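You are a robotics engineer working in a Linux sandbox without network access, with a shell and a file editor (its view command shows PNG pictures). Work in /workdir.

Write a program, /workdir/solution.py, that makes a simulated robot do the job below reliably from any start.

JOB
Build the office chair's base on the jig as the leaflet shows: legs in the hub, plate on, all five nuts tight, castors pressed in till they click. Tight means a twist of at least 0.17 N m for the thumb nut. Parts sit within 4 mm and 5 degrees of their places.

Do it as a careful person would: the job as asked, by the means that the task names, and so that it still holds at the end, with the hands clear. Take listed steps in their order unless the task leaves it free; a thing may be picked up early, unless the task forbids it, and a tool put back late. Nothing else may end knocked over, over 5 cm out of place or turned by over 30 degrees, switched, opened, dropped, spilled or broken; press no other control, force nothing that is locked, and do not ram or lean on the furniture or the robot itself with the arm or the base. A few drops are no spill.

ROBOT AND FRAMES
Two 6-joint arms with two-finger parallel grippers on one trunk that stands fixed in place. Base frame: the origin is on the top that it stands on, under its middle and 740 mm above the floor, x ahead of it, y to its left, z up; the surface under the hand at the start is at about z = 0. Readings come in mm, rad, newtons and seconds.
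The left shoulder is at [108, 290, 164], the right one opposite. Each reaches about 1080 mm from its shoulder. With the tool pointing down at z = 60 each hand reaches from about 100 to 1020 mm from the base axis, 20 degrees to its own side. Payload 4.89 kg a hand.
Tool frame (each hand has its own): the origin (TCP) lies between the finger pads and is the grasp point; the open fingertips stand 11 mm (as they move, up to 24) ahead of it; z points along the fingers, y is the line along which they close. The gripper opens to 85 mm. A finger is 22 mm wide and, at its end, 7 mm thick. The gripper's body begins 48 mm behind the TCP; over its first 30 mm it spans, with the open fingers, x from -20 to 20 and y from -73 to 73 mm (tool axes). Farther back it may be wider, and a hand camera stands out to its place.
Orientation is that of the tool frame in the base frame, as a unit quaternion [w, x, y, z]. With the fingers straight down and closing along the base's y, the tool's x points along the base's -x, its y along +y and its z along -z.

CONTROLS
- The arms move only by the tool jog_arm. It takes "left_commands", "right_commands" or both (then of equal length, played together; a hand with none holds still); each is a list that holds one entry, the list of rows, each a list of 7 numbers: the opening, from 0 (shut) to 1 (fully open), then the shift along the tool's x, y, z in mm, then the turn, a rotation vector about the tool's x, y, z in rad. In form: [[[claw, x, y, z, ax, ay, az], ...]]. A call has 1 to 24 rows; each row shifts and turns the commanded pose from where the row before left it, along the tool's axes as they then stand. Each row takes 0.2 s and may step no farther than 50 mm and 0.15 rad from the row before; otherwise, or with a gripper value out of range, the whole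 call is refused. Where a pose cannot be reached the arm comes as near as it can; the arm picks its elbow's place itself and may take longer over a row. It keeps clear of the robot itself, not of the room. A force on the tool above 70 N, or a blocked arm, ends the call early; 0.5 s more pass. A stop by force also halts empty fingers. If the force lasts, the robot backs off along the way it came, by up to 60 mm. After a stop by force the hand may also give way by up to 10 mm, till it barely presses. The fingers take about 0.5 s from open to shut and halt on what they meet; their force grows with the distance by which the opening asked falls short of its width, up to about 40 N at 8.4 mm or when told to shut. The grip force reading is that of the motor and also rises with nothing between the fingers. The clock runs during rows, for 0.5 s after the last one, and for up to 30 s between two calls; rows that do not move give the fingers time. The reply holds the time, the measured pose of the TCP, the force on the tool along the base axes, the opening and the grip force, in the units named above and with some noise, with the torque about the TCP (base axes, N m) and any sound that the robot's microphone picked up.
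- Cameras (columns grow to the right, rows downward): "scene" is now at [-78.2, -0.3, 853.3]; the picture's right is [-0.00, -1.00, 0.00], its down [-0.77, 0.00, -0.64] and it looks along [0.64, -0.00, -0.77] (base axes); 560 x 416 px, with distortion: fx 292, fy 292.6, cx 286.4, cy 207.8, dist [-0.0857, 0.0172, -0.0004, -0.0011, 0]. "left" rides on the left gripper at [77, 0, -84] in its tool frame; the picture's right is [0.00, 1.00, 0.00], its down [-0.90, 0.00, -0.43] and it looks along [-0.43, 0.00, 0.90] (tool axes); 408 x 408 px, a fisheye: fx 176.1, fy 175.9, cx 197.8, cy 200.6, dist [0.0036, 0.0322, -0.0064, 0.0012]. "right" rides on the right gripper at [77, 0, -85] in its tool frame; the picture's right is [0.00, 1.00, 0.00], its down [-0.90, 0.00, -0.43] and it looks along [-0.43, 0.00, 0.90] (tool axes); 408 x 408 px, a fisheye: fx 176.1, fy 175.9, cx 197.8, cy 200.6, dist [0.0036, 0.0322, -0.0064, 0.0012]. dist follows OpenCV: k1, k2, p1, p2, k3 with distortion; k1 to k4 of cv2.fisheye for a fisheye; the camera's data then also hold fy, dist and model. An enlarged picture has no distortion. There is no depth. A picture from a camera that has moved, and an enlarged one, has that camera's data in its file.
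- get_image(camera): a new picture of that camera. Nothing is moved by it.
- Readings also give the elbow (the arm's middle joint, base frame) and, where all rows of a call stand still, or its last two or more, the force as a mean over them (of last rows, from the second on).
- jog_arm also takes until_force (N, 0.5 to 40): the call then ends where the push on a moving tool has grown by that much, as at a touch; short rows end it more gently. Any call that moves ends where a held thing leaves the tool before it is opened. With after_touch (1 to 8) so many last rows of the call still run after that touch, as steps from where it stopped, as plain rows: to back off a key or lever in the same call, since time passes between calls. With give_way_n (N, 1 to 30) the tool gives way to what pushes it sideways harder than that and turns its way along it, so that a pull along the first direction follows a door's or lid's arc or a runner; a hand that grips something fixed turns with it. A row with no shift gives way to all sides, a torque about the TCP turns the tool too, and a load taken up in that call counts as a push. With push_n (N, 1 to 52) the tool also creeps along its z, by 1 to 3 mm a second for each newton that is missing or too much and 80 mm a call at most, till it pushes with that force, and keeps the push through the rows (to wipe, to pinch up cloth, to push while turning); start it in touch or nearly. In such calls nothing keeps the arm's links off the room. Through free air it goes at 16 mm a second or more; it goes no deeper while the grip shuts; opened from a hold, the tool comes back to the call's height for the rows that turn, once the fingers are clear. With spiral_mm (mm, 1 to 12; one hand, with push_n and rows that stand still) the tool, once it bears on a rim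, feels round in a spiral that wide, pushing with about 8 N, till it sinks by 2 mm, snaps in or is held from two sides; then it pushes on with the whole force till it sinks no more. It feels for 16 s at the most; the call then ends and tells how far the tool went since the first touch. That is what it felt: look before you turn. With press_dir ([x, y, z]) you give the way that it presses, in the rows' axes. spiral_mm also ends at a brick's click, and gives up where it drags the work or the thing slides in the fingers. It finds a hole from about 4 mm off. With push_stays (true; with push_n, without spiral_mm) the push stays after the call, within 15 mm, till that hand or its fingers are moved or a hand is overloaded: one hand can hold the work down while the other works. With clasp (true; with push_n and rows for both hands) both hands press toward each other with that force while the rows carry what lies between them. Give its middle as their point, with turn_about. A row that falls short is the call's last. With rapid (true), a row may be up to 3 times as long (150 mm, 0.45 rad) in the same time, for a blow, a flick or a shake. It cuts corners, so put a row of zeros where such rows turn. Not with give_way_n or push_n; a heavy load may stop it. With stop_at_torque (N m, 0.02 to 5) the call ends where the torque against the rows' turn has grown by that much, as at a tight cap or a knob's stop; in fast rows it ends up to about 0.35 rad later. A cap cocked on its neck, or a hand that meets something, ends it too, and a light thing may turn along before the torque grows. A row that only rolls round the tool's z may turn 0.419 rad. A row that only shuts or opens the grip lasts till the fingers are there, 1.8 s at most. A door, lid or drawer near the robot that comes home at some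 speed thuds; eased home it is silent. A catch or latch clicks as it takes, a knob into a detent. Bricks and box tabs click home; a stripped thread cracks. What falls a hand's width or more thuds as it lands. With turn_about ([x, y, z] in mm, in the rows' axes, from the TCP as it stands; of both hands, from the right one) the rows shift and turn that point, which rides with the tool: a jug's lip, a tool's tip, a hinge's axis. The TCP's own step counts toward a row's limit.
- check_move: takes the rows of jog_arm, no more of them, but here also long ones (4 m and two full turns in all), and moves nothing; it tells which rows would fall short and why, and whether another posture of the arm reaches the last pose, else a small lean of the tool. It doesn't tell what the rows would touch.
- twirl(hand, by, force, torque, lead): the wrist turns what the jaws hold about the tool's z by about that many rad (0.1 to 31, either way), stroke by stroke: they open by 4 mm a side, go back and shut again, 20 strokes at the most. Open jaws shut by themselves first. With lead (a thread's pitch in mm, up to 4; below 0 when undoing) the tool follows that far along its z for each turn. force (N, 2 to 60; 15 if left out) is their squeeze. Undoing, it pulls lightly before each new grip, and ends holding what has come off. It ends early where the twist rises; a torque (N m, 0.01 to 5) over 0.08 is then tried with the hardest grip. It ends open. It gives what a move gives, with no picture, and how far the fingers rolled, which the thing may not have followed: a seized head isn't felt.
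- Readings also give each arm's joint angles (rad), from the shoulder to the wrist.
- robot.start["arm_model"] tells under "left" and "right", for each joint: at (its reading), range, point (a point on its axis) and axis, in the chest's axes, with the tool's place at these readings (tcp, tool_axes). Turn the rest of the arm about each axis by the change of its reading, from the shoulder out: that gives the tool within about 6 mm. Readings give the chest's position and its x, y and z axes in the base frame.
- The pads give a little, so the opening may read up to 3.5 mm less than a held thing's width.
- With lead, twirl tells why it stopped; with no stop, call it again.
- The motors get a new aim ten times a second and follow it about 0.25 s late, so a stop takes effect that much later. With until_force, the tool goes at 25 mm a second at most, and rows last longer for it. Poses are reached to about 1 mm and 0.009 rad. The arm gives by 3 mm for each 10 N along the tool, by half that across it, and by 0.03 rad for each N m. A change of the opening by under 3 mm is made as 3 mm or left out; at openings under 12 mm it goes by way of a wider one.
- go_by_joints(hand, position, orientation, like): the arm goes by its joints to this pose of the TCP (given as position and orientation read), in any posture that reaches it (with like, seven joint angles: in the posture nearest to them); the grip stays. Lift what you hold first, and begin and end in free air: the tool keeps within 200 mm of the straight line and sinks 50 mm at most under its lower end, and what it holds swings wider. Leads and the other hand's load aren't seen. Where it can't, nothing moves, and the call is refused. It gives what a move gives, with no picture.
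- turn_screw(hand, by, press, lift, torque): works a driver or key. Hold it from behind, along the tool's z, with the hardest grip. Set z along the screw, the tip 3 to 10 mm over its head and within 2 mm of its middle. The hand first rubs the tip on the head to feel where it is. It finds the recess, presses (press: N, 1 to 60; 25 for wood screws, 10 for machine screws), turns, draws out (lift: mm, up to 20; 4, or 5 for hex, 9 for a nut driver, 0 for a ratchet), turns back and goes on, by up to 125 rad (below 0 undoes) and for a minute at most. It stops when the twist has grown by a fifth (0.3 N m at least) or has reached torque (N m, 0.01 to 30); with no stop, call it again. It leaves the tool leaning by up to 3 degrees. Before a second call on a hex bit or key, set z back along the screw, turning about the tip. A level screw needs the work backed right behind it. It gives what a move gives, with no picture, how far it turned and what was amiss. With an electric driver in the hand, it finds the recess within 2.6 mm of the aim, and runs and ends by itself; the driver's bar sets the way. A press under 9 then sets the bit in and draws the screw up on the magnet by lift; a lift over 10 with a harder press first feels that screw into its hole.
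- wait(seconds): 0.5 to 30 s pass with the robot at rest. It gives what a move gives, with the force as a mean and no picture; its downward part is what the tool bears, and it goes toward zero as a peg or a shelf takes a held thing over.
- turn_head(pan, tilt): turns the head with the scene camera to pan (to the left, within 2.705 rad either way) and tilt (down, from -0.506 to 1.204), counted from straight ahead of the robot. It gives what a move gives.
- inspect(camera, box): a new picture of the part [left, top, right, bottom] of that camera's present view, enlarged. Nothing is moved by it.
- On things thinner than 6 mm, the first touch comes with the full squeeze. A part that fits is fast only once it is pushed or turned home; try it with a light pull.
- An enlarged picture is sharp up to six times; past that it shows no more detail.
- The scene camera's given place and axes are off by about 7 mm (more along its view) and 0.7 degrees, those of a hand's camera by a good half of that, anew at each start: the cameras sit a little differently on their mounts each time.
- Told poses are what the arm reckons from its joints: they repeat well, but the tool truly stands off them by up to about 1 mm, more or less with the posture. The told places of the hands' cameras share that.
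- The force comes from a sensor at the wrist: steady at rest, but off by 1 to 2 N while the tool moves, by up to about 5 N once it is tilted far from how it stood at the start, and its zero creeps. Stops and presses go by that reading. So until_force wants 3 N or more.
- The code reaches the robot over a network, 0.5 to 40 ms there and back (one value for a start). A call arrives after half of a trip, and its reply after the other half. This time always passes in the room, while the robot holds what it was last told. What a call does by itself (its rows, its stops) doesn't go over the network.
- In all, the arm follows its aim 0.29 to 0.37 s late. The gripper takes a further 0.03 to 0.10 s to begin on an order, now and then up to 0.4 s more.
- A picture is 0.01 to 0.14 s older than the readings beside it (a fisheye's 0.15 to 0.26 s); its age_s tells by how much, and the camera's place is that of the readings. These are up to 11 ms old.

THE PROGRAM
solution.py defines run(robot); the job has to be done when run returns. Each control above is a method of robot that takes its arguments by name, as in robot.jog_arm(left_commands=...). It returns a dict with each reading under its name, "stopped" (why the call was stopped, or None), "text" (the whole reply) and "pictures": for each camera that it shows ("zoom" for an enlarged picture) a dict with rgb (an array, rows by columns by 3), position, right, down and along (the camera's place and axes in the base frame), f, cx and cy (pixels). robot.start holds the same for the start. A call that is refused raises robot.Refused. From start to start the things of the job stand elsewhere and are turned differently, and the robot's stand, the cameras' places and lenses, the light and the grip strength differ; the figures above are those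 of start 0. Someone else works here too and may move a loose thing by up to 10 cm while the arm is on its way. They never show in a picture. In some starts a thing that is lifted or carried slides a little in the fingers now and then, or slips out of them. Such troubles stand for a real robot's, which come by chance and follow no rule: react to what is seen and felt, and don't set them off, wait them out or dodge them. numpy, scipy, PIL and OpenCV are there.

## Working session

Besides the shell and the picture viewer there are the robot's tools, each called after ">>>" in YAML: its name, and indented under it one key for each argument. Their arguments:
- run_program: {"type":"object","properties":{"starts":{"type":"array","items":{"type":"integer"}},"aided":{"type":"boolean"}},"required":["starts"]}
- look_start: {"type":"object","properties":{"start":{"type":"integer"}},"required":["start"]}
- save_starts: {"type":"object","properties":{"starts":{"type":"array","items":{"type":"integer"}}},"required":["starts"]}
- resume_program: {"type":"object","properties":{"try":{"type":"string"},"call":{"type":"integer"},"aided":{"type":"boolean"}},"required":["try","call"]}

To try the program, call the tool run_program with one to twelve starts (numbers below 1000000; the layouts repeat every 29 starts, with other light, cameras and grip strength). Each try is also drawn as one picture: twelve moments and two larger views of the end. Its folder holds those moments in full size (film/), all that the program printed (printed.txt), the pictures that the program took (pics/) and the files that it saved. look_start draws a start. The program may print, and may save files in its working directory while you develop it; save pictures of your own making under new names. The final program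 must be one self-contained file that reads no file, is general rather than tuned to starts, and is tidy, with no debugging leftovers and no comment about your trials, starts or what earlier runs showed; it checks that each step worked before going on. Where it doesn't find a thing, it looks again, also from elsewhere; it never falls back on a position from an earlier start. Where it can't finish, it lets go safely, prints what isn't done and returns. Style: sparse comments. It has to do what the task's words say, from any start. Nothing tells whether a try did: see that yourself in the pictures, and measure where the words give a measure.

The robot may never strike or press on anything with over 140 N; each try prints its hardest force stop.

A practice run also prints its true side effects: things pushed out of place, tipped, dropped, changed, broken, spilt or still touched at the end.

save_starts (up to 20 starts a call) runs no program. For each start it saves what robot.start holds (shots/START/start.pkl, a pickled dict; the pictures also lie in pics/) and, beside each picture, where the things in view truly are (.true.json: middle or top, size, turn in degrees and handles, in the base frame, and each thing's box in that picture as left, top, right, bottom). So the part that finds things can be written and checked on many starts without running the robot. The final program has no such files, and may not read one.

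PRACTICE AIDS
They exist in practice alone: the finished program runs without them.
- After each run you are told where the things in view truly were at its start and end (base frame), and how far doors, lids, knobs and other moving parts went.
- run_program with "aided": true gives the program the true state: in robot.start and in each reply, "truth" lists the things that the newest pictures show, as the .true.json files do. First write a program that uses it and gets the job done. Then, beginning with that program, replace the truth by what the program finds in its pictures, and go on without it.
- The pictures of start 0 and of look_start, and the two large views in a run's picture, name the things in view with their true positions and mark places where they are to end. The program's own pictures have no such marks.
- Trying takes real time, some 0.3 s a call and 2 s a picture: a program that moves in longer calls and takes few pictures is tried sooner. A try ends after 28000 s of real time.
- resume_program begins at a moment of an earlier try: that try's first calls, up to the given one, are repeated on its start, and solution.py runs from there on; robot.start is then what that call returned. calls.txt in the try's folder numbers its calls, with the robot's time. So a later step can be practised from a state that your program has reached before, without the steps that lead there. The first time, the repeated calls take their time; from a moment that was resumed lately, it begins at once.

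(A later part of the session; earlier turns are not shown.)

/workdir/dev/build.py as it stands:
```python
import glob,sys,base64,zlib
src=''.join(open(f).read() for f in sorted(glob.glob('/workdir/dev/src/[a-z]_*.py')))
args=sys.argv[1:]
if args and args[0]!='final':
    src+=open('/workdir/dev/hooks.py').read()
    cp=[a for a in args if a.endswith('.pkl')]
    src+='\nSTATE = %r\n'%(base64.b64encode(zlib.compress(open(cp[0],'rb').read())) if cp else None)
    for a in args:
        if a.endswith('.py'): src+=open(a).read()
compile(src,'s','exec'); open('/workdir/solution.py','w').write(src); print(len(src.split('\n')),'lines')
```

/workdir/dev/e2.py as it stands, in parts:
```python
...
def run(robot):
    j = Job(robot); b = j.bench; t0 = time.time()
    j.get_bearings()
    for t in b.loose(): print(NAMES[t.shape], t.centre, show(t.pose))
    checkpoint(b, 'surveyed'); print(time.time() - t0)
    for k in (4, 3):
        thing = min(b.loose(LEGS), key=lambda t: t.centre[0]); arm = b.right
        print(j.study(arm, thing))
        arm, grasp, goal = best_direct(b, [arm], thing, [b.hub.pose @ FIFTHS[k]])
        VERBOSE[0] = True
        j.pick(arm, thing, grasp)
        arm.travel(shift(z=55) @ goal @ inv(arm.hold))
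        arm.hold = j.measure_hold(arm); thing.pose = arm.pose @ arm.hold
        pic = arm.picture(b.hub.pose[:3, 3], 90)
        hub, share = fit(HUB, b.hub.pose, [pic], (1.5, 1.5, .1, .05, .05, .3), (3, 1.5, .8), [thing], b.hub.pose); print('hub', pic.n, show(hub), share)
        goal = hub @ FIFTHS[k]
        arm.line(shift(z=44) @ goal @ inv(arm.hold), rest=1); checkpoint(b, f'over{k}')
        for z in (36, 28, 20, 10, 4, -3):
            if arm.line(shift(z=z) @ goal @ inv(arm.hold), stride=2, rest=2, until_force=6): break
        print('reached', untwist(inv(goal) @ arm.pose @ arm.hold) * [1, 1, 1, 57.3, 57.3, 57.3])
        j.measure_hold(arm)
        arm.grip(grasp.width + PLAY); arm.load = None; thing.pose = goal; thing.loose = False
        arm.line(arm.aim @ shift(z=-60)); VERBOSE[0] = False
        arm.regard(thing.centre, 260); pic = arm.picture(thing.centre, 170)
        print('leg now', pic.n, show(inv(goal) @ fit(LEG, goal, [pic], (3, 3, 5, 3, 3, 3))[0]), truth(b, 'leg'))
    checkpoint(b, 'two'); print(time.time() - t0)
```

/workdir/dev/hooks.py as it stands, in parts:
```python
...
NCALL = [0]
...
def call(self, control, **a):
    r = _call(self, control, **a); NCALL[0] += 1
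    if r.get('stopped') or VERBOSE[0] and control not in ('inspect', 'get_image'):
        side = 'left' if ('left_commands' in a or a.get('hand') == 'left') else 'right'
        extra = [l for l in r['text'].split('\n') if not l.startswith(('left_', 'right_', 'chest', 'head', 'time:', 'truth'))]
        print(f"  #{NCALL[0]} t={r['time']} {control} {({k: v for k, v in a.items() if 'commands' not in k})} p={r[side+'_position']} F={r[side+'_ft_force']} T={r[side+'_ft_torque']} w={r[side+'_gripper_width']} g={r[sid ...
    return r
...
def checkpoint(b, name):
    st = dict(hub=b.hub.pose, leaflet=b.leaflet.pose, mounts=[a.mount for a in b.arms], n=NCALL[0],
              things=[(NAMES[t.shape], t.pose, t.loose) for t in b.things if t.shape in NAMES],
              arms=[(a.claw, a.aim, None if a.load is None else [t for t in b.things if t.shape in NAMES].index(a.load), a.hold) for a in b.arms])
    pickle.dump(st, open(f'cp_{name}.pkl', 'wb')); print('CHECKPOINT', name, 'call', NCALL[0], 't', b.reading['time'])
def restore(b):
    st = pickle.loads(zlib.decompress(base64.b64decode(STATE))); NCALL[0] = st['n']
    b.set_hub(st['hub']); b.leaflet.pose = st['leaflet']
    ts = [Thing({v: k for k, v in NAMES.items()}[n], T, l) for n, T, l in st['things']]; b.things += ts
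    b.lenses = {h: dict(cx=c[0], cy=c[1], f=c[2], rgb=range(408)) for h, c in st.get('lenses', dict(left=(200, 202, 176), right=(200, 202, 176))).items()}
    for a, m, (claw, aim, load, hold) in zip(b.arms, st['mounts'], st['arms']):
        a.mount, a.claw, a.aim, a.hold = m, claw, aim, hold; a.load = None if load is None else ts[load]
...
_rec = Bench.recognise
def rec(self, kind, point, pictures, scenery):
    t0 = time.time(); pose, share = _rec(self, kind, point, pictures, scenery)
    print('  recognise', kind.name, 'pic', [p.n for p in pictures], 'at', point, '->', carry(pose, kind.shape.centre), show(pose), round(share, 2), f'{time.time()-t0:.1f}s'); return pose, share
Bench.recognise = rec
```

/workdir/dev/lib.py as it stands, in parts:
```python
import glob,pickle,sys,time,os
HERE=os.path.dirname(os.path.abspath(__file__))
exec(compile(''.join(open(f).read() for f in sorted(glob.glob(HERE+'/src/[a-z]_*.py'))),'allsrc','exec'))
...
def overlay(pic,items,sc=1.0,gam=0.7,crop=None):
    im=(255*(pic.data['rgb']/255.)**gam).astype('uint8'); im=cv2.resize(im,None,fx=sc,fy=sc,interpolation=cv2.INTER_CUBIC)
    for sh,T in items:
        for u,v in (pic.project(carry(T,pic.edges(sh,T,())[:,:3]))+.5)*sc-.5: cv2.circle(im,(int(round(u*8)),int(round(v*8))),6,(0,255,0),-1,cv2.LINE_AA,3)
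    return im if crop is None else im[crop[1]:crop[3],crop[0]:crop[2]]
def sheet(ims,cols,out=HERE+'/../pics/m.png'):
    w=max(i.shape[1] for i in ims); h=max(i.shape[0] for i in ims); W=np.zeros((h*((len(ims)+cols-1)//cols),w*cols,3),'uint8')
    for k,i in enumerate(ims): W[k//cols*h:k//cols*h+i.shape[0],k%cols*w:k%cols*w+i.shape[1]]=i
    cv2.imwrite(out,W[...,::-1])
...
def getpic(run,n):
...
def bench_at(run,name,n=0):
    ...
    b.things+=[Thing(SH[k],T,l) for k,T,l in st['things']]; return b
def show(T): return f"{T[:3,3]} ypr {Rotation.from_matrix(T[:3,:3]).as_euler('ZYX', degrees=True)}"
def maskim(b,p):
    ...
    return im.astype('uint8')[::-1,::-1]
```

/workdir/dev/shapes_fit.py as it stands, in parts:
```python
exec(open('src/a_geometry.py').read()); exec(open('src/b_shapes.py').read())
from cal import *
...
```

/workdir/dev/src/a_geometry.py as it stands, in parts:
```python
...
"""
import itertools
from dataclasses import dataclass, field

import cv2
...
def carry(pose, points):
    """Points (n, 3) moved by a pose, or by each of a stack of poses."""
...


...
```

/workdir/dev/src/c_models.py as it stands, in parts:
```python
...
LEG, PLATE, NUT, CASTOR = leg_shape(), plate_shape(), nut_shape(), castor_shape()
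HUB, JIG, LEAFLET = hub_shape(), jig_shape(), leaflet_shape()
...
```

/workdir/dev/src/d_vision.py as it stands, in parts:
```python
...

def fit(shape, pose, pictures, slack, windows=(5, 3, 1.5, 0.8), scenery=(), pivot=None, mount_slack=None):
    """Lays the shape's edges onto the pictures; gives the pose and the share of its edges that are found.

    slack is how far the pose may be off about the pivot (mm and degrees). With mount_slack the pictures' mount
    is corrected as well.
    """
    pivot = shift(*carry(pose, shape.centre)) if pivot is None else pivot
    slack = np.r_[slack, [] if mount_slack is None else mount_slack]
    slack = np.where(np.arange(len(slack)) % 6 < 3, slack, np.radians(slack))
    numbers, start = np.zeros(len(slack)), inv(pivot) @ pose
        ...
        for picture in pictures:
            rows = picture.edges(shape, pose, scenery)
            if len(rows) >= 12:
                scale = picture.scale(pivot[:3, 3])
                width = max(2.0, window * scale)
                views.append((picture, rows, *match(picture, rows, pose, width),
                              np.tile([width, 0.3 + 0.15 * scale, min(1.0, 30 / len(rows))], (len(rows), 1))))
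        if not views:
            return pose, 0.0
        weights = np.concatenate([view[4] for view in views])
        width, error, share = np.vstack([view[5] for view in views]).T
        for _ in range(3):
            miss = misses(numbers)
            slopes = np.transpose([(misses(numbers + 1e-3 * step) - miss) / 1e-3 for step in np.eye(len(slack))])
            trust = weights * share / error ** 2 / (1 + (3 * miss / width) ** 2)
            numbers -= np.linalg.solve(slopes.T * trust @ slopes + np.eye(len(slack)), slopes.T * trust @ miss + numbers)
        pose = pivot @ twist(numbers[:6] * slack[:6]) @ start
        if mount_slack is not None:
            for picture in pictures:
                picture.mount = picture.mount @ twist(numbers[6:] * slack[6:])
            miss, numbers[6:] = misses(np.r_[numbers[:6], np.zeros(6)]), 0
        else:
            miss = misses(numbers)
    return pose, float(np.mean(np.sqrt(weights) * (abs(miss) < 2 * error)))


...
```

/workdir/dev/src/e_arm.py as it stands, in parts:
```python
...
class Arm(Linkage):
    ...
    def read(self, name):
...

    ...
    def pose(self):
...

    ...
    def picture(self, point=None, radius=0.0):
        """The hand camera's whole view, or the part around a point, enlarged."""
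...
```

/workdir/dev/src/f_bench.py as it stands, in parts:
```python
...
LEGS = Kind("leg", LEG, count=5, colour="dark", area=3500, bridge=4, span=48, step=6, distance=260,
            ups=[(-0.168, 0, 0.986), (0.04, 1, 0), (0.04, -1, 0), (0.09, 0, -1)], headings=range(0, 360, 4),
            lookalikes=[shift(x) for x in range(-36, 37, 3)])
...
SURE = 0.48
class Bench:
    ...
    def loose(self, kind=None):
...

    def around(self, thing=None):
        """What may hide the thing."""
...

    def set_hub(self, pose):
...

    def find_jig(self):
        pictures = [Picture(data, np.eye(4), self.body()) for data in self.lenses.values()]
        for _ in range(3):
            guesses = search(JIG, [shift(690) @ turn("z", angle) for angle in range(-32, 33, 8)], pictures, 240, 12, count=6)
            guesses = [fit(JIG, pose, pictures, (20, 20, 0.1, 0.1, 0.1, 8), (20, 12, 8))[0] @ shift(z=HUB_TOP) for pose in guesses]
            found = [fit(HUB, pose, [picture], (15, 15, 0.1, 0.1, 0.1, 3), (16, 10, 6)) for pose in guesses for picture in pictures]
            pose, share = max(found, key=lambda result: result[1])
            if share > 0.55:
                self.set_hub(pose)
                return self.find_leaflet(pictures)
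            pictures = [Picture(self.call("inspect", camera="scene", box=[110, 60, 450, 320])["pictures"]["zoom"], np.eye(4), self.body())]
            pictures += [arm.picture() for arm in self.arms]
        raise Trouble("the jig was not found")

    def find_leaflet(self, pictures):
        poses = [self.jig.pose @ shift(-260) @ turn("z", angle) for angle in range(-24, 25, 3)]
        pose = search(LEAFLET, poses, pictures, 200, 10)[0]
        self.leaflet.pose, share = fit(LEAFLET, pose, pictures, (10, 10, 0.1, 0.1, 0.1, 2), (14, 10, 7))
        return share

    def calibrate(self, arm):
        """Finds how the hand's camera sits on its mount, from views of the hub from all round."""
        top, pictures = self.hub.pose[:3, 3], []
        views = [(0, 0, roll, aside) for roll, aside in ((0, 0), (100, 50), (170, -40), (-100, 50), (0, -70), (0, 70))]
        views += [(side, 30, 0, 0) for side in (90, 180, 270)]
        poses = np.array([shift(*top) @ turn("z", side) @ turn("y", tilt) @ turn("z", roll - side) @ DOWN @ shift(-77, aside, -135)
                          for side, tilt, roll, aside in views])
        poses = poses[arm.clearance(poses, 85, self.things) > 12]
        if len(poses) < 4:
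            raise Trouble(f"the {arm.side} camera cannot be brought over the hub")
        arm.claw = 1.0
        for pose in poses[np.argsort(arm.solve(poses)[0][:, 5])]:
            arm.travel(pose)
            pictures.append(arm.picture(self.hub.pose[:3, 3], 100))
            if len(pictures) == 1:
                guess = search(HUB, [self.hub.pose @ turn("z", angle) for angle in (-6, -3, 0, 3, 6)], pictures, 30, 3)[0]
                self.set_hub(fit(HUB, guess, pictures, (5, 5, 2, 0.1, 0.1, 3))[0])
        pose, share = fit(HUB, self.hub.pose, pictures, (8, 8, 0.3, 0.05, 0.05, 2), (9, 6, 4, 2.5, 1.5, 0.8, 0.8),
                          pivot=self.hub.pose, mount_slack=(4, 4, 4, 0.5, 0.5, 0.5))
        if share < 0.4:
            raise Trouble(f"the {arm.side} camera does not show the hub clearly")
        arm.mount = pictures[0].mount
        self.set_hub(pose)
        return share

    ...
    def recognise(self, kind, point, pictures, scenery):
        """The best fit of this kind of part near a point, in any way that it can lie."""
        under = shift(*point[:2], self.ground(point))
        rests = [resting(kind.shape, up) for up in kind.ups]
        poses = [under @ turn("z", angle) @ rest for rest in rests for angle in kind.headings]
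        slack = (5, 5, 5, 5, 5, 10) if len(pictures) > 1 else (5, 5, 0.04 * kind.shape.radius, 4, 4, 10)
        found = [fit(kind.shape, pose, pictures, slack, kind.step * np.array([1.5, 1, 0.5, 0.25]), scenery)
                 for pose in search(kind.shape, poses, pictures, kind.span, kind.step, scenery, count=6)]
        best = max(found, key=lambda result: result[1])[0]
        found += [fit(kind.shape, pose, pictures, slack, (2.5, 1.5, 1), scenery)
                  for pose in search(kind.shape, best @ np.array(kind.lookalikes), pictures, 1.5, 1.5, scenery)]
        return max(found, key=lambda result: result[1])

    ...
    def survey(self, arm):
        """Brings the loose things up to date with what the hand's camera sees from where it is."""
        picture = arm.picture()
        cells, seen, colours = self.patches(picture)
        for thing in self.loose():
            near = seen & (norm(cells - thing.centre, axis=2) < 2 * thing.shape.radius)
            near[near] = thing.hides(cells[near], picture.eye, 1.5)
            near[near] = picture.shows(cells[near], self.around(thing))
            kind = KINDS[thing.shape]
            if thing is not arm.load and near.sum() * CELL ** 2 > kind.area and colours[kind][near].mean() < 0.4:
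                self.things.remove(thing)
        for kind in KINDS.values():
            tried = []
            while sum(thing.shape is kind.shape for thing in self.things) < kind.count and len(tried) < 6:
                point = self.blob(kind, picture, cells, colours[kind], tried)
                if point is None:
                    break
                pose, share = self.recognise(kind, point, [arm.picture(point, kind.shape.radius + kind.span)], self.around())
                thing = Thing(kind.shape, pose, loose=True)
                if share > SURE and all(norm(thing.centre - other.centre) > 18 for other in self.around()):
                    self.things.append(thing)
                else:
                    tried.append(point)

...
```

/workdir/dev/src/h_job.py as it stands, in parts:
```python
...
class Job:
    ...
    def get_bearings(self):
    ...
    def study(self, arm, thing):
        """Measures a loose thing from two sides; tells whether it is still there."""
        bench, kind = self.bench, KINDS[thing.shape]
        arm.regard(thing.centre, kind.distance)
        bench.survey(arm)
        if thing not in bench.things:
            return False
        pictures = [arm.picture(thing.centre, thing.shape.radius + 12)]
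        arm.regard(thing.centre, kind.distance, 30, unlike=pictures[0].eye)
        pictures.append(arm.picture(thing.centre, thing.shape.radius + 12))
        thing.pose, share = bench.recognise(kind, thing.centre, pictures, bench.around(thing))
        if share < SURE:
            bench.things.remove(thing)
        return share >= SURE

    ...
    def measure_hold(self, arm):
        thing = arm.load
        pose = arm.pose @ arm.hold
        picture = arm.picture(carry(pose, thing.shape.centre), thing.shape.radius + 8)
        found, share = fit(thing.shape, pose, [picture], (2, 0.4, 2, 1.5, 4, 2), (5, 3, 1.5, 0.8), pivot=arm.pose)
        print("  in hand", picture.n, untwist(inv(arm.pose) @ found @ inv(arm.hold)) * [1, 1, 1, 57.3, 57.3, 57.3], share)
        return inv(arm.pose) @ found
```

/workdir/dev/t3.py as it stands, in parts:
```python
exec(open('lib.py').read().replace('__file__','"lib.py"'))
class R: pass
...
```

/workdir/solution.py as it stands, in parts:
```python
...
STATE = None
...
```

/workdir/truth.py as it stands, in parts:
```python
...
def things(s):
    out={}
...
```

>>> run_program:
  starts: [0]
  aided: true

```text
start 0: the program crashed; ended at 131 s after 71 calls; force stops 0; side effects: cb leg4 is still touched; picture: runs/010_start0/film.png
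truly, at the start (base frame, mm): base leg middle [790.0, -306.0, 17.0], turned 90.0 degrees; base leg middle [710.0, -306.0, 17.0], turned 90.0 degrees; base leg middle [630.0, -306.0, 17.0], turned 90.0 degrees; base leg middle [550.0, -306.0, 17.0], turned 90.0 degrees; base leg middle [470.0, -306.0, 17.0], turned 90.0 degrees; clamp plate middle [833.0, 612.0, 9.0], turned 4.0 degrees; twin-wheel castor middle [876.0, 476.0, 24.0], turned -68.0 degrees; thumb nut middle [632.0, 356.0, 11.0], turned -167.0 degrees; twin-wheel castor middle [308.0, 387.0, 24.0], turned -107.0 degrees; thumb nut middle [466.0, 577.0, 11.0], turned -141.0 degrees; twin-wheel castor middle [802.0, 313.0, 24.0], turned 127.0 degrees; thumb nut middle [502.0, 526.0, 11.0], turned -102.0 degrees; twin-wheel castor middle [681.0, 544.0, 24.0], turned -8.0 degrees; thumb nut middle [691.0, 346.0, 11.0], turned 41.0 degrees; twin-wheel castor middle [557.0, 368.0, 24.0], turned -153.0 degrees; thumb nut middle [446.0, 341.0, 11.0], turned -142.0 degrees
truly, at the end (base frame, mm): base leg middle [790.0, -306.0, 17.0], turned 90.0 degrees; base leg middle [710.0, -306.0, 17.0], turned 90.0 degrees; base leg middle [630.0, -306.0, 17.0], turned 90.0 degrees; base leg middle [550.0, -306.0, 17.0], turned 90.0 degrees; base leg middle [713.0, -53.0, 95.0], turned -72.0 degrees; clamp plate middle [833.0, 612.0, 9.0], turned 4.0 degrees; twin-wheel castor middle [876.0, 476.0, 24.0], turned -68.0 degrees; thumb nut middle [632.0, 356.0, 11.0], turned -167.0 degrees; twin-wheel castor middle [308.0, 387.0, 24.0], turned -107.0 degrees; thumb nut middle [466.0, 577.0, 11.0], turned -141.0 degrees; twin-wheel castor middle [802.0, 313.0, 24.0], turned 127.0 degrees; thumb nut middle [502.0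, 526.0, 11.0], turned -102.0 degrees; twin-wheel castor middle [681.0, 544.0, 24.0], turned -8.0 degrees; thumb nut middle [691.0, 346.0, 11.0], turned 41.0 degrees; twin-wheel castor middle [557.0, 368.0, 24.0], turned -153.0 degrees; thumb nut middle [446.0, 341.0, 11.0], turned -142.0 degrees
98 -1.06  0.01 -0.01 -0.01] 0.9036878347396851
  #63 t=116.2 jog_arm {} p=[469.5, -340.4, 71.2] F=[0.0, -0.3, -0.3] T=[0.02, -0.03, 0.03] w=59.2 g=0.1 ["right joints allow a turn about the tool's z of: [4.538, -1.396]"]
  #64 t=118.7 jog_arm {'until_force': 8} p=[469.6, -346.6, 36.0] F=[-0.3, -0.1, -0.1] T=[-0.02, -0.06, 0.04] w=59.2 g=0.1 ["right joints allow a turn about the tool's z of: [4.538, -1.396]"]
  #65 t=120.4 jog_arm {} p=[469.7, -346.6, 36.3] F=[-0.1, -0.4, 0.0] T=[0.04, -0.05, 0.04] w=47.2 g=40.1 ["right joints allow a turn about the tool's z of: [4.538, -1.396]"]
  gripped 47.2 47.3 [ 0.6   0.23  0.12 -0.    0.   -0.  ]
  #66 t=122.2 jog_arm {} p=[469.2, -347.0, 101.2] F=[0.0, -0.8, -3.1] T=[0.02, 0.0, -0.01] w=47.2 g=39.1 ["right joints allow a turn about the tool's z of: [4.538, -1.396]"]
  #67 t=127.7 jog_arm {} p=[683.3, -19.1, 168.5] F=[-0.3, -0.5, -2.8] T=[0.14, -0.03, 0.01] w=47.2 g=40.0 ["right joints allow a turn about the tool's z of: [1.396, -4.712]"]
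  #68 t=129.5 jog_arm {} p=[700.0, -12.2, 117.7] F=[0.1, -0.1, -1.9] T=[0.08, 0.04, 0.0] w=47.2 g=39.6 ["right joints allow a turn about the tool's z of: [1.396, -4.712]"]
  in hand 69 [-0.58 -0.73  0.49  0.2  -0.62  0.25] 0.8246477842330933
hub 70 [664.25  94.99  61.96] ypr [ 0.07 -0.   -0.01] 0.9408866763114929
  #71 t=130.7 jog_arm {} p=[699.8, -11.5, 106.7] F=[0.3, 0.2, -2.4] T=[0.05, 0.06, 0.02] w=47.2 g=39.7 ["right joints allow a turn about the tool's z of: [1.396, -4.712]"]
Traceback (most recent call last):
  File "solution.py", line 1138, in run
    arm.line(shift(z=44) @ goal @ inv(arm.hold), rest=1); checkpoint(b, f'over{k}')
                                                          ~~~~~~~~~~^^^^^^^^^^^^^^^
  File "solution.py", line 1096, in checkpoint
    arms=[(a.claw, a.aim, None if a.load is None else [t for t in b.things if t.shape in NAMES].index(a.load), a.hold) for a in b.arms])
                                                      ~~~~~~~~~~~~~~~~~~~~~~~~~~~~~~~~~~~~~~~~~~~~~~~^^^^^^^^
ValueError: Thing(shape=<<run_path>.Shape object at 0x7efdb1603e00>, pose=array([[  0.31,   0.95,  -0.  , 665.08],
       [ -0.95,   0.31,   0.01,  93.6 ],
       [  0.01,  -0.  ,   1.  , 115.46],
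       [  0.  ,   0.  ,   0.  ,   1.  ]]), loose=True) is not in list
```

```bash
cd /workdir; grep -v recognise runs/010*/printed.txt | cut -c1-330
```

```text
plate [835.17 613.05   6.64] [835.22 613.09  -1.86] ypr [58.07 -0.4  -0.1 ]
nut [689.77 344.78  10.72] [690.2  344.49   0.24] ypr [152.52   2.81   0.37]
nut [631.52 355.66  10.85] [631.99 355.63   0.36] ypr [-53.69  -1.65   1.97]
nut [465.05 576.19  11.44] [464.94 576.06   0.94] ypr [151.93  -0.21   0.88]
nut [445.21 340.82  11.91] [445.42 340.56   1.41] ypr [-29.73  -1.7   -0.64]
nut [500.44 524.93  11.4 ] [500.26 524.66   0.91] ypr [56.55  1.82  0.04]
castor [801.3  312.32  25.34] [798.41 284.87  25.09] ypr [127.48  -0.42  89.68]
castor [876.48 475.43  23.99] [886.55 501.14  24.09] ypr [-67.9    0.12  90.16]
castor [307.43 386.68  25.85] [331.58 400.07  26.  ] ypr [-107.51    0.35   90.1 ]
castor [679.64 543.14  24.87] [662.55 564.82  25.03] ypr [-8.27  0.16 90.32]
castor [555.39 366.37  25.88] [581.86 358.5   25.9 ] ypr [-153.08   -0.09   90.12]
leg [ 469.27 -306.8    18.06] [ 471.05 -457.07   56.51] ypr [90.69 10.97 -0.15]
leg [ 549.43 -306.8    18.53] [ 550.02 -457.3    56.09] ypr [90.25 10.63 -0.47]
leg [ 790.51 -306.33   18.1 ] [ 790.52 -457.4    53.29] ypr [90.02  9.73 -0.23]
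leg [ 713.85 -306.37   16.08] [ 710.78 -458.05   48.42] ypr [ 89.54   8.72 -11.58]
leg [ 629.94 -301.23   31.5 ] [ 630.04 -456.13   23.23] ypr [  90.06    0.32 -179.7 ]
CHECKPOINT surveyed call 58 t 94.6
121.899085521698
False
plan 1.5751916013655745 right [112.     0.     0.99] ypr [180.   0. 180.]
  #61 t=115.0 jog_arm {} p=[469.4, -335.9, 95.1] F=[0.2, -0.2, -0.1] T=[0.01, 0.02, 0.02] w=59.2 g=0.1 ["right joints allow a turn about the tool's z of: [4.538, -1.396]"]
  last look 62 [ 0.93  0.98 -1.06  0.01 -0.01 -0.01] 0.9036878347396851
  #63 t=116.2 jog_arm {} p=[469.5, -340.4, 71.2] F=[0.0, -0.3, -0.3] T=[0.02, -0.03, 0.03] w=59.2 g=0.1 ["right joints allow a turn about the tool's z of: [4.538, -1.396]"]
  #64 t=118.7 jog_arm {'until_force': 8} p=[469.6, -346.6, 36.0] F=[-0.3, -0.1, -0.1] T=[-0.02, -0.06, 0.04] w=59.2 g=0.1 ["right joints allow a turn about the tool's z of: [4.538, -1.396]"]
  #65 t=120.4 jog_arm {} p=[469.7, -346.6, 36.3] F=[-0.1, -0.4, 0.0] T=[0.04, -0.05, 0.04] w=47.2 g=40.1 ["right joints allow a turn about the tool's z of: [4.538, -1.396]"]
  gripped 47.2 47.3 [ 0.6   0.23  0.12 -0.    0.   -0.  ]
  #66 t=122.2 jog_arm {} p=[469.2, -347.0, 101.2] F=[0.0, -0.8, -3.1] T=[0.02, 0.0, -0.01] w=47.2 g=39.1 ["right joints allow a turn about the tool's z of: [4.538, -1.396]"]
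  #67 t=127.7 jog_arm {} p=[683.3, -19.1, 168.5] F=[-0.3, -0.5, -2.8] T=[0.14, -0.03, 0.01] w=47.2 g=40.0 ["right joints allow a turn about the tool's z of: [1.396, -4.712]"]
  #68 t=129.5 jog_arm {} p=[700.0, -12.2, 117.7] F=[0.1, -0.1, -1.9] T=[0.08, 0.04, 0.0] w=47.2 g=39.6 ["right joints allow a turn about the tool's z of: [1.396, -4.712]"]
  in hand 69 [-0.58 -0.73  0.49  0.2  -0.62  0.25] 0.8246477842330933
hub 70 [664.25  94.99  61.96] ypr [ 0.07 -0.   -0.01] 0.9408866763114929
  #71 t=130.7 jog_arm {} p=[699.8, -11.5, 106.7] F=[0.3, 0.2, -2.4] T=[0.05, 0.06, 0.02] w=47.2 g=39.7 ["right joints allow a turn about the tool's z of: [1.396, -4.712]"]
Traceback (most recent call last):
  File "solution.py", line 1138, in run
    arm.line(shift(z=44) @ goal @ inv(arm.hold), rest=1); checkpoint(b, f'over{k}')
                                                          ~~~~~~~~~~^^^^^^^^^^^^^^^
  File "solution.py", line 1096, in checkpoint
    arms=[(a.claw, a.aim, None if a.load is None else [t for t in b.things if t.shape in NAMES].index(a.load), a.hold) for a in b.arms])
                                                      ~~~~~~~~~~~~~~~~~~~~~~~~~~~~~~~~~~~~~~~~~~~~~~~^^^^^^^^
ValueError: Thing(shape=<<run_path>.Shape object at 0x7efdb1603e00>, pose=array([[  0.31,   0.95,  -0.  , 665.08],
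       [ -0.95,   0.31,   0.01,  93.6 ],
       [  0.01,  -0.  ,   1.  , 115.46],
       [  0.  ,   0.  ,   0.  ,   1.  ]]), loose=True) is not in list
```

```bash
cd /workdir/dev; grep "recognise leg" ../runs/010*/printed.txt; ls ../runs/010*/p00[56]*.pkl | xargs -n1 basename | tr '\n' ' '; cat > t4.py <<'E'
exec(open('lib.py').read().replace('__file__','"lib.py"'))
b=bench_at(10,'surveyed'); L=b.loose(LEGS)
sheet([maskim(b,getpic(10,60))[:,100:],overlay(getpic(10,60),[(LEG,L[0].pose)]),overlay(getpic(10,57),[(LEG,L[3].pose)]),overlay(getpic(10,58),[(LEG,L[4].pose)]),overlay(getpic(10,69),[]),overlay(getpic(10,70),[])],3)
E
python3 t4.py
```

```text
  recognise leg pic [54] at [ 471.92 -318.2    18.  ] -> [ 469.27 -306.8    18.06] [ 471.05 -457.07   56.51] ypr [90.69 10.97 -0.15] 0.89 2.1s
  recognise leg pic [55] at [ 550.24 -329.87   18.  ] -> [ 549.43 -306.8    18.53] [ 550.02 -457.3    56.09] ypr [90.25 10.63 -0.47] 0.91 2.4s
  recognise leg pic [56] at [ 791.53 -319.86   18.  ] -> [ 790.51 -306.33   18.1 ] [ 790.52 -457.4    53.29] ypr [90.02  9.73 -0.23] 0.93 2.6s
  recognise leg pic [57] at [ 712.46 -324.77   18.  ] -> [ 713.85 -306.37   16.08] [ 710.78 -458.05   48.42] ypr [ 89.54   8.72 -11.58] 0.85 2.7s
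  recognise leg pic [58] at [ 628.01 -330.45   18.  ] -> [ 629.94 -301.23   31.5 ] [ 630.04 -456.13   23.23] ypr [  90.06    0.32 -179.7 ] 0.9 2.7s
p0051.pkl p0053.pkl p0054.pkl p0055.pkl p0056.pkl p0057.pkl p0058.pkl p0060.pkl p0062.pkl p0069.pkl 
```

View /workdir/pics/m.png

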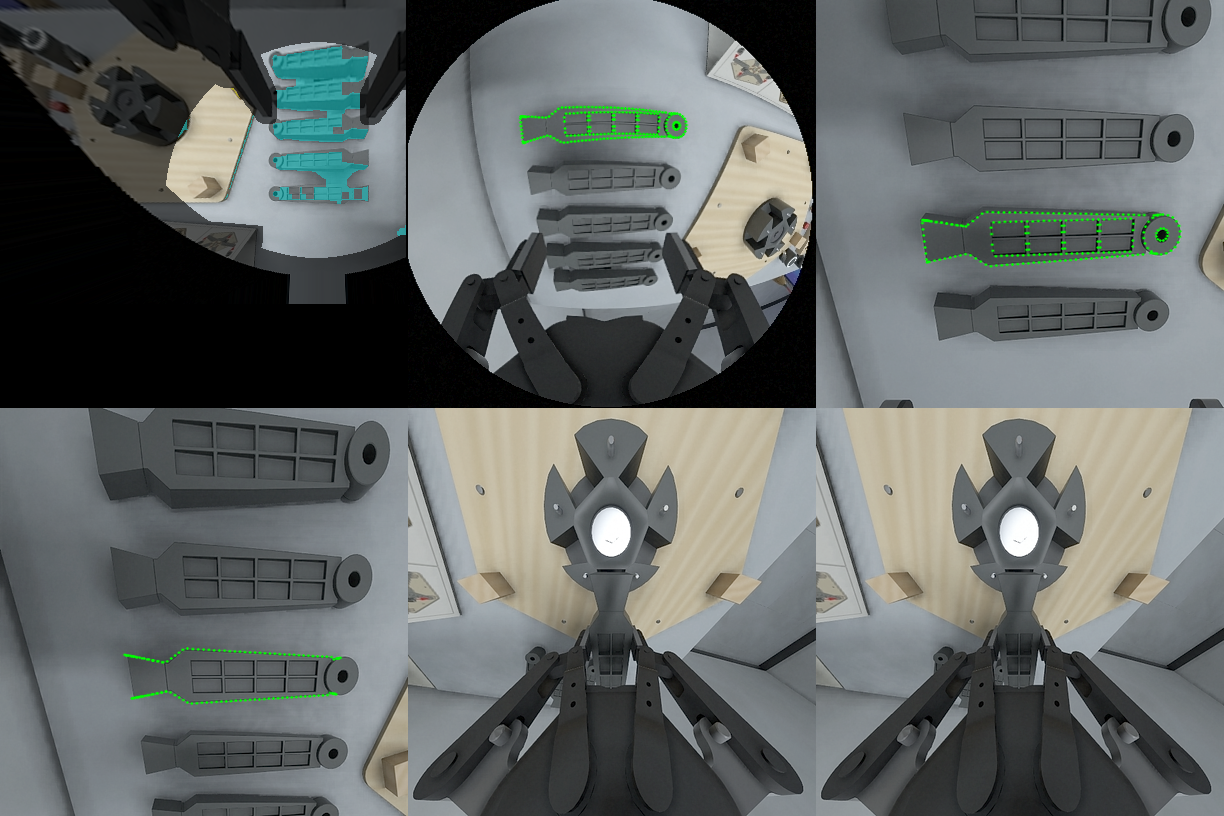

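```bash
cd /workdir/dev; python3 - <<'E'
import re
s=open('src/a_geometry.py').read()
s=s.replace('import itertools\nfrom dataclasses import dataclass, field','import itertools\nfrom collections import namedtuple\nfrom dataclasses import dataclass')
open('src/a_geometry.py','w').write(s)
s=open('src/d_vision.py').read()
s=s.replace('''def fit(shape''','''Fit = namedtuple("Fit", "pose share evidence")


def likeliest(fits):
    return max(fits, key=lambda found: found.evidence)


def fit(shape''').replace('return pose, 0.0','return Fit(pose, 0.0, -np.inf)')
s=s.replace('''    return pose, float(np.mean(np.sqrt(weights) * (abs(miss) < 2 * error)))
''','''    met = np.sqrt(weights) * (abs(miss) < 2 * error)
    return Fit(pose, float(met.mean()), float((met - 0.45).sum() - (numbers ** 2).sum()))
''').replace('gives the pose and the share of its edges that are found.','gives the pose and how well the edges are met.')
open('src/d_vision.py','w').write(s)
s=open('src/f_bench.py').read()
s=s.replace('''            pose, share = max(found, key=lambda result: result[1])
            if share > 0.55:''','''            pose, share, _ = likeliest(found)
            if share > 0.55:''')
s=s.replace('''        self.leaflet.pose, share = fit(LEAFLET, pose, pictures, (10, 10, 0.1, 0.1, 0.1, 2), (14, 10, 7))
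        return share
''','''        self.leaflet.pose = fit(LEAFLET, pose, pictures, (10, 10, 0.1, 0.1, 0.1, 2), (14, 10, 7)).pose
''')
s=s.replace('pose, share = fit(HUB, self.hub.pose','pose, share, _ = fit(HUB, self.hub.pose').replace('''        self.set_hub(pose)
        return share
''','''        self.set_hub(pose)
''').replace('(20, 12, 8))[0]','(20, 12, 8)).pose').replace('(5, 5, 2, 0.1, 0.1, 3))[0])','(5, 5, 2, 0.1, 0.1, 3)).pose)')
s=s.replace('best = max(found, key=lambda result: result[1])[0]','best = likeliest(found).pose').replace('return max(found, key=lambda result: result[1])','return likeliest(found)')
s=s.replace('pose, share = self.recognise','pose, share, _ = self.recognise')
s=s.replace('''colours[kind][near].mean() < 0.4:
                self.things.remove(thing)''','''colours[kind][near].mean() < 0.5:
                if fit(thing.shape, thing.pose, [picture], (2, 2, 1, 1, 1, 2), (4, 3), self.around(thing)).share < SURE:
                    self.things.remove(thing)''')
open('src/f_bench.py','w').write(s)
s=open('src/h_job.py').read()
s=s.replace('thing.pose, share = bench.rec','thing.pose, share, _ = bench.rec').replace('pose, share = fit(','pose, share, _ = fit(').replace('found, share = fit(','found, share, _ = fit(')
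s=s.replace('''picture = arm.picture(carry(pose, thing.shape.centre), thing.shape.radius + 8)''','''picture = arm.picture(*((carry(pose, (70, 0, 0)), 60) if thing.shape is LEG else (carry(pose, thing.shape.centre), thing.shape.radius + 8)))''')
open('src/h_job.py','w').write(s)
s=open('hooks.py').read()
s=s.replace('pose, share = _rec(self, kind, point, pictures, scenery)','r = _rec(self, kind, point, pictures, scenery); pose, share, ev = r').replace("round(share, 2), f'{time.time()-t0:.1f}s'); return pose, share","round(share, 2), round(ev), f'{time.time()-t0:.1f}s'); return r")
s=s.replace("'time:', 'truth'))","'time:', 'truth', 'left joints allow', 'right joints allow'))")
s=s.replace("n=NCALL[0],\n","n=NCALL[0], lenses={h: (b.lenses[h]['cx'], b.lenses[h]['cy'], b.lenses[h]['f']) for h in ('left', 'right')},\n")
open('hooks.py','w').write(s)
s=open('e2.py').read()
s=s.replace('hub, share = fit','hub, share, _ = fit').replace('''    j.get_bearings()
''','''    restore(b) if STATE else j.get_bearings()
''').replace("arm.picture(b.hub.pose[:3, 3], 90)","arm.picture(carry(goal, (25, 0, 0)), 70)")
open('e2.py','w').write(s)
E
cat > t4.py <<'E'
exec(open('lib.py').read().replace('__file__','"lib.py"'))
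b=bench_at(10,'surveyed'); b.things=b.things[:5]
for n,k,pt in((57,LEGS,(712,-324,18)),(58,LEGS,(628,-330,18)),(54,LEGS,(472,-318,18))):
    t0=time.time(); T,q,e=b.recognise(k,np.array(pt,float),[getpic(10,n)],b.around()); print(k.name,carry(T,k.shape.centre),show(T),q,e,time.time()-t0)
E
python3 t4.py; python3 build.py e2.py ../runs/010*/cp_surveyed.pkl; sed -n 55,62p ../runs/010*/calls.txt | cut -c1-150
```

```text
leg [ 709.99 -306.51   18.27] [ 710.93 -457.7    52.94] ypr [90.29  9.53  1.1 ] 0.9514925479888916 134.39990534495948 1.6600940227508545
leg [ 630.49 -306.69   19.72] [ 630.52 -457.29   56.9 ] ypr [90.09 10.49 -1.35] 0.869453489780426 97.58298819444649 1.6031312942504883
leg [ 469.28 -306.8    18.07] [ 471.05 -457.07   56.5 ] ypr [90.68 10.96 -0.15] 0.8910025954246521 117.74395504420264 1.4728608131408691
1156 lines
55 97.2 s inspect
56 99.6 s inspect
57 102.3 s inspect
58 105.0 s inspect
59 110.5 s jog_arm
60 110.5 s get_image
61 115.0 s jog_arm
62 115.1 s inspect
```

>>> resume_program:
  try: "010_start0"
  call: 58
  aided: true

```text
start 0: the program ran to its end; ended at 202 s after 54 calls; force stops 0; side effects: none; picture: runs/011_start0/film.png
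truly, at the start (base frame, mm): base leg middle [790.0, -306.0, 17.0], turned 90.0 degrees; base leg middle [710.0, -306.0, 17.0], turned 90.0 degrees; base leg middle [630.0, -306.0, 17.0], turned 90.0 degrees; base leg middle [550.0, -306.0, 17.0], turned 90.0 degrees; base leg middle [470.0, -306.0, 17.0], turned 90.0 degrees; clamp plate middle [833.0, 612.0, 9.0], turned 4.0 degrees; twin-wheel castor middle [876.0, 476.0, 24.0], turned -68.0 degrees; thumb nut middle [632.0, 356.0, 11.0], turned -167.0 degrees; twin-wheel castor middle [308.0, 387.0, 24.0], turned -107.0 degrees; thumb nut middle [466.0, 577.0, 11.0], turned -141.0 degrees; twin-wheel castor middle [802.0, 313.0, 24.0], turned 127.0 degrees; thumb nut middle [502.0, 526.0, 11.0], turned -102.0 degrees; twin-wheel castor middle [681.0, 544.0, 24.0], turned -8.0 degrees; thumb nut middle [691.0, 346.0, 11.0], turned 41.0 degrees; twin-wheel castor middle [557.0, 368.0, 24.0], turned -153.0 degrees; thumb nut middle [446.0, 341.0, 11.0], turned -142.0 degrees
truly, at the end (base frame, mm): base leg middle [790.0, -306.0, 17.0], turned 90.0 degrees; base leg middle [710.0, -306.0, 17.0], turned 90.0 degrees; base leg middle [630.0, -306.0, 17.0], turned 90.0 degrees; base leg middle [540.0, 5.0, 51.0], turned -144.0 degrees; base leg middle [713.0, -53.0, 51.0], turned -72.0 degrees; clamp plate middle [833.0, 612.0, 9.0], turned 4.0 degrees; twin-wheel castor middle [876.0, 476.0, 24.0], turned -68.0 degrees; thumb nut middle [632.0, 356.0, 11.0], turned -167.0 degrees; twin-wheel castor middle [308.0, 387.0, 24.0], turned -107.0 degrees; thumb nut middle [466.0, 577.0, 11.0], turned -141.0 degrees; twin-wheel castor middle [802.0, 313.0, 24.0], turned 127.0 degrees; thumb nut middle [502.0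, 526.0, 11.0], turned -102.0 degrees; twin-wheel castor middle [681.0, 544.0, 24.0], turned -8.0 degrees; thumb nut middle [691.0, 346.0, 11.0], turned 41.0 degrees; twin-wheel castor middle [557.0, 368.0, 24.0], turned -153.0 degrees; thumb nut middle [446.0, 341.0, 11.0], turned -142.0 degrees
 {} p=[561.7, 22.1, 154.9] F=[-0.7, -0.5, -2.4] T=[0.1, -0.18, 0.0] w=47.2 g=39.7 []
  #98 t=184.5 jog_arm {} p=[573.6, 28.9, 117.4] F=[-0.1, -0.1, -2.1] T=[0.06, -0.09, 0.02] w=47.2 g=39.9 []
  in hand 99 [ 2.02  0.13 -0.78  0.41 -2.5  -0.01] 0.7360343337059021
hub 100 [665.61  95.81  62.02] ypr [ 0.11 -0.01 -0.  ] 0.8433734774589539
  #101 t=185.6 jog_arm {} p=[576.2, 30.8, 105.5] F=[-0.6, 0.4, -2.3] T=[0.08, -0.17, 0.05] w=47.2 g=39.7 []
CHECKPOINT over3 call 101 t 185.6
  #102 t=187.5 jog_arm {'until_force': 6} p=[576.5, 30.8, 97.4] F=[-0.6, 0.1, -1.9] T=[0.03, -0.15, 0.02] w=47.2 g=40.1 []
  #103 t=189.6 jog_arm {'until_force': 6} p=[576.7, 30.8, 90.1] F=[0.0, -0.2, -2.3] T=[0.05, -0.09, 0.02] w=47.2 g=39.6 []
  #104 t=191.4 jog_arm {'until_force': 6} p=[576.7, 30.7, 81.5] F=[-1.1, -1.6, -0.9] T=[0.1, -0.11, 0.1] w=47.2 g=39.8 []
  #105 t=193.7 jog_arm {'until_force': 6} p=[576.5, 30.9, 72.1] F=[-2.4, -3.7, -0.2] T=[0.0, -0.29, 0.03] w=47.2 g=39.2 []
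  #106 t=195.4 jog_arm {'until_force': 6} p=[576.4, 31.0, 66.0] F=[-1.5, -3.9, -0.8] T=[0.12, -0.23, -0.03] w=47.2 g=39.6 []
  #107 t=196.9 jog_arm {'until_force': 6} p=[576.6, 31.0, 63.1] F=[0.3, -0.7, -1.8] T=[0.02, -0.11, -0.01] w=47.2 g=39.4 ["stopped in row 5 (right hand): the force on the tool changed by as much as was asked; the commanded pose now lies on the row's line, as far along as the tool got"]
reached [ 0.1   0.4   1.16 -0.01  0.09 -0.32]
  in hand 108 [ 0.32  0.2   1.34 -0.33 -0.81  0.27] 0.8737209439277649
  #109 t=198.0 jog_arm {} p=[576.6, 31.0, 63.2] F=[0.0, 0.2, 0.5] T=[-0.03, 0.0, 0.0] w=59.6 g=0.1 []
  #110 t=199.5 jog_arm {} p=[578.4, 32.0, 123.1] F=[-0.1, -0.6, -0.5] T=[0.07, -0.01, -0.02] w=59.6 g=0.0 []
leg now 112 [0.4  3.28 8.23] ypr [-0.78  2.2   1.55] [{'name': 'base leg', 'centre': [790.0, -306.0, 17.0], 'size': [232.0, 48.0, 62.0], 'yaw': 90.0, 'tilt': 10, 'foot_top_z': [-33.0, 67.0]}, {'name': 'base leg', 'centre': [710.0, -306.0, 17.0], 'size': [232.0, 48.0, 62.0], 'yaw': 90.0, 'tilt': 10, 'foot_top_z': [-33.0, 67.0]}, {'name': 'base leg', 'centre': [630.0, -306.0, 17.0], 'size': [232.0, 48.0, 62.0], 'yaw': 90.0, 'tilt': 10, 'foot_top_z': [-33.0, 67.0]}, {'name': 'base leg', 'centre': [540.0, 5.0, 51.0], 'size': [232.0, 48.0, 62.0], 'yaw': -144.0, 'tilt': 0, 'foot_top_z': [20.0, 82.0]}, {'name': 'base leg', 'centre': [713.0, -53.0, 51.0], 'size': [232.0, 48.0, 62.0], 'yaw': -72.0, 'tilt': 0, 'foot_top_z': [20.0, 82.0]}]
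CHECKPOINT two call 112 t 201.6
114.49188733100891
```

```bash
cd /workdir; sed -n '18,$p' runs/011*/printed.txt | cut -c1-230
```

```text
0.015379190444946289
  recognise leg pic [61, 63] at [ 469.27 -306.8    18.06] -> [ 469.88 -306.42   17.95] [ 470.14 -457.4    53.54] ypr [90.09  9.89  0.19] 0.86 195 5.3s
True
plan 1.792264067991515 right [112.     0.     0.99] ypr [180.   0. 180.]
  #64 t=122.2 jog_arm {} p=[469.5, -336.9, 94.4] F=[0.5, -0.1, 0.0] T=[-0.01, 0.06, 0.01] w=59.2 g=0.0 []
  last look 65 [ 0.42 -0.26  0.07 -0.   -0.    0.  ] 0.9071391820907593
  #66 t=123.3 jog_arm {} p=[469.9, -341.1, 70.3] F=[-0.2, 0.2, 0.1] T=[-0.04, -0.04, 0.02] w=59.2 g=0.1 []
  #67 t=125.7 jog_arm {'until_force': 8} p=[470.0, -347.1, 35.3] F=[0.0, -0.5, 0.2] T=[0.05, -0.02, 0.03] w=59.2 g=0.0 []
  #68 t=127.5 jog_arm {} p=[469.5, -347.0, 35.4] F=[-1.4, -0.7, 0.6] T=[0.12, -0.09, 0.06] w=47.2 g=40.1 []
  gripped 47.2 47.3 [ 0.54  0.73  0.19 -0.    0.    0.01]
  #69 t=129.2 jog_arm {} p=[469.5, -347.6, 100.2] F=[0.0, -0.4, -2.8] T=[-0.04, -0.02, 0.0] w=47.2 g=39.4 []
  #70 t=134.7 jog_arm {} p=[682.9, -19.5, 168.0] F=[0.0, -0.2, -2.6] T=[0.1, 0.02, 0.02] w=47.2 g=39.6 []
  #71 t=136.5 jog_arm {} p=[699.9, -13.2, 117.3] F=[0.0, -0.1, -2.1] T=[0.08, 0.01, 0.01] w=47.2 g=39.9 []
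  in hand 72 [-1.16 -0.6  -0.13  0.58 -0.31 -0.21] 0.8892038464546204
hub 73 [664.29  95.23  62.07] ypr [ 0.12 -0.    0.  ] 0.9777777791023254
  #74 t=137.7 jog_arm {} p=[699.4, -11.3, 106.4] F=[-0.5, 0.1, -2.1] T=[0.06, -0.05, 0.01] w=47.2 g=39.9 []
CHECKPOINT over4 call 74 t 137.7
  #75 t=139.8 jog_arm {'until_force': 6} p=[699.3, -11.2, 98.6] F=[-0.4, 0.1, -2.4] T=[0.06, -0.01, 0.11] w=47.2 g=39.8 []
  #76 t=141.6 jog_arm {'until_force': 6} p=[699.6, -10.8, 90.2] F=[-1.3, -0.6, -2.2] T=[0.1, 0.03, 0.09] w=47.2 g=39.5 []
  #77 t=143.7 jog_arm {'until_force': 6} p=[699.5, -10.9, 82.1] F=[-1.0, -0.2, -2.1] T=[0.01, 0.07, 0.1] w=47.2 g=39.8 []
  #78 t=145.8 jog_arm {'until_force': 6} p=[699.6, -10.8, 72.4] F=[-1.6, 0.0, -2.5] T=[0.0, -0.03, 0.09] w=47.2 g=39.8 []
  #79 t=147.5 jog_arm {'until_force': 6} p=[699.5, -10.8, 67.3] F=[-0.8, 0.3, 0.1] T=[0.1, 0.02, 0.1] w=47.2 g=39.7 []
  #80 t=149.4 jog_arm {'until_force': 6} p=[699.7, -10.9, 62.8] F=[0.2, 0.6, -1.3] T=[-0.03, -0.01, 0.02] w=47.2 g=39.8 ["stopped in row 6 (right hand): the force on the tool changed by as much as was asked; the commanded pose now
reached [ 1.04 -0.09 -0.71 -0.16 -0.3   0.07]
  in hand 81 [-0.03  0.21  0.03 -0.1   0.13  0.04] 0.8503844738006592
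  #82 t=150.6 jog_arm {} p=[699.7, -10.9, 62.8] F=[-0.1, 0.2, 0.6] T=[-0.05, -0.03, 0.01] w=59.6 g=0.0 []
  #83 t=152.1 jog_arm {} p=[699.2, -10.7, 122.8] F=[-0.2, -0.7, 0.3] T=[0.08, -0.04, 0.0] w=59.6 g=0.1 []
leg now 85 [0.38 0.51 4.36] ypr [-0.29  1.22  1.38] [{'name': 'base leg', 'centre': [790.0, -306.0, 17.0], 'size': [232.0, 48.0, 62.0], 'yaw': 90.0, 'tilt': 10, 'foot_top_z': [-33.0, 67.0]}, {'name': 'base leg', 'centre': [710.0, 
  recognise leg pic [88, 90] at [ 549.43 -306.8    18.53] -> [ 549.64 -306.2    18.25] [ 550.03 -457.16   53.94] ypr [90.13  9.92  0.31] 0.9 212 5.1s
True
plan 4.779109395855992 right [112.     0.     0.99] ypr [  0.   0. 180.]
  #91 t=170.2 jog_arm {} p=[550.1, -336.2, 95.0] F=[-0.4, -0.2, -0.2] T=[0.02, -0.07, 0.03] w=59.2 g=0.2 []
  last look 92 [ 0.14 -0.11 -0.51 -0.   -0.   -0.  ] 0.9527897238731384
  #93 t=171.4 jog_arm {} p=[549.6, -339.8, 70.1] F=[0.0, -0.2, 0.3] T=[0.02, 0.0, 0.02] w=59.2 g=0.0 []
  #94 t=173.8 jog_arm {'until_force': 8} p=[549.7, -346.6, 35.2] F=[0.1, 0.0, 0.0] T=[-0.02, 0.01, 0.03] w=59.2 g=0.1 []
  #95 t=175.6 jog_arm {} p=[549.8, -346.6, 35.4] F=[-0.2, -0.5, 0.0] T=[0.08, -0.02, 0.02] w=47.2 g=39.8 []
  gripped 47.2 47.3 [-0.04 -0.23  0.05  0.   -0.01  0.  ]
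  #96 t=177.2 jog_arm {} p=[548.9, -346.5, 100.3] F=[-0.6, -0.4, -2.9] T=[-0.05, -0.1, 0.01] w=47.2 g=39.4 []
  #97 t=182.8 jog_arm {} p=[561.7, 22.1, 154.9] F=[-0.7, -0.5, -2.4] T=[0.1, -0.18, 0.0] w=47.2 g=39.7 []
  #98 t=184.5 jog_arm {} p=[573.6, 28.9, 117.4] F=[-0.1, -0.1, -2.1] T=[0.06, -0.09, 0.02] w=47.2 g=39.9 []
  in hand 99 [ 2.02  0.13 -0.78  0.41 -2.5  -0.01] 0.7360343337059021
hub 100 [665.61  95.81  62.02] ypr [ 0.11 -0.01 -0.  ] 0.8433734774589539
  #101 t=185.6 jog_arm {} p=[576.2, 30.8, 105.5] F=[-0.6, 0.4, -2.3] T=[0.08, -0.17, 0.05] w=47.2 g=39.7 []
CHECKPOINT over3 call 101 t 185.6
  #102 t=187.5 jog_arm {'until_force': 6} p=[576.5, 30.8, 97.4] F=[-0.6, 0.1, -1.9] T=[0.03, -0.15, 0.02] w=47.2 g=40.1 []
  #103 t=189.6 jog_arm {'until_force': 6} p=[576.7, 30.8, 90.1] F=[0.0, -0.2, -2.3] T=[0.05, -0.09, 0.02] w=47.2 g=39.6 []
  #104 t=191.4 jog_arm {'until_force': 6} p=[576.7, 30.7, 81.5] F=[-1.1, -1.6, -0.9] T=[0.1, -0.11, 0.1] w=47.2 g=39.8 []
  #105 t=193.7 jog_arm {'until_force': 6} p=[576.5, 30.9, 72.1] F=[-2.4, -3.7, -0.2] T=[0.0, -0.29, 0.03] w=47.2 g=39.2 []
  #106 t=195.4 jog_arm {'until_force': 6} p=[576.4, 31.0, 66.0] F=[-1.5, -3.9, -0.8] T=[0.12, -0.23, -0.03] w=47.2 g=39.6 []
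  #107 t=196.9 jog_arm {'until_force': 6} p=[576.6, 31.0, 63.1] F=[0.3, -0.7, -1.8] T=[0.02, -0.11, -0.01] w=47.2 g=39.4 ["stopped in row 5 (right hand): the force on the tool changed by as much as was asked; the commanded pose no
reached [ 0.1   0.4   1.16 -0.01  0.09 -0.32]
  in hand 108 [ 0.32  0.2   1.34 -0.33 -0.81  0.27] 0.8737209439277649
  #109 t=198.0 jog_arm {} p=[576.6, 31.0, 63.2] F=[0.0, 0.2, 0.5] T=[-0.03, 0.0, 0.0] w=59.6 g=0.1 []
  #110 t=199.5 jog_arm {} p=[578.4, 32.0, 123.1] F=[-0.1, -0.6, -0.5] T=[0.07, -0.01, -0.02] w=59.6 g=0.0 []
leg now 112 [0.4  3.28 8.23] ypr [-0.78  2.2   1.55] [{'name': 'base leg', 'centre': [790.0, -306.0, 17.0], 'size': [232.0, 48.0, 62.0], 'yaw': 90.0, 'tilt': 10, 'foot_top_z': [-33.0, 67.0]}, {'name': 'base leg', 'centre': [710.0,
CHECKPOINT two call 112 t 201.6
114.49188733100891
```

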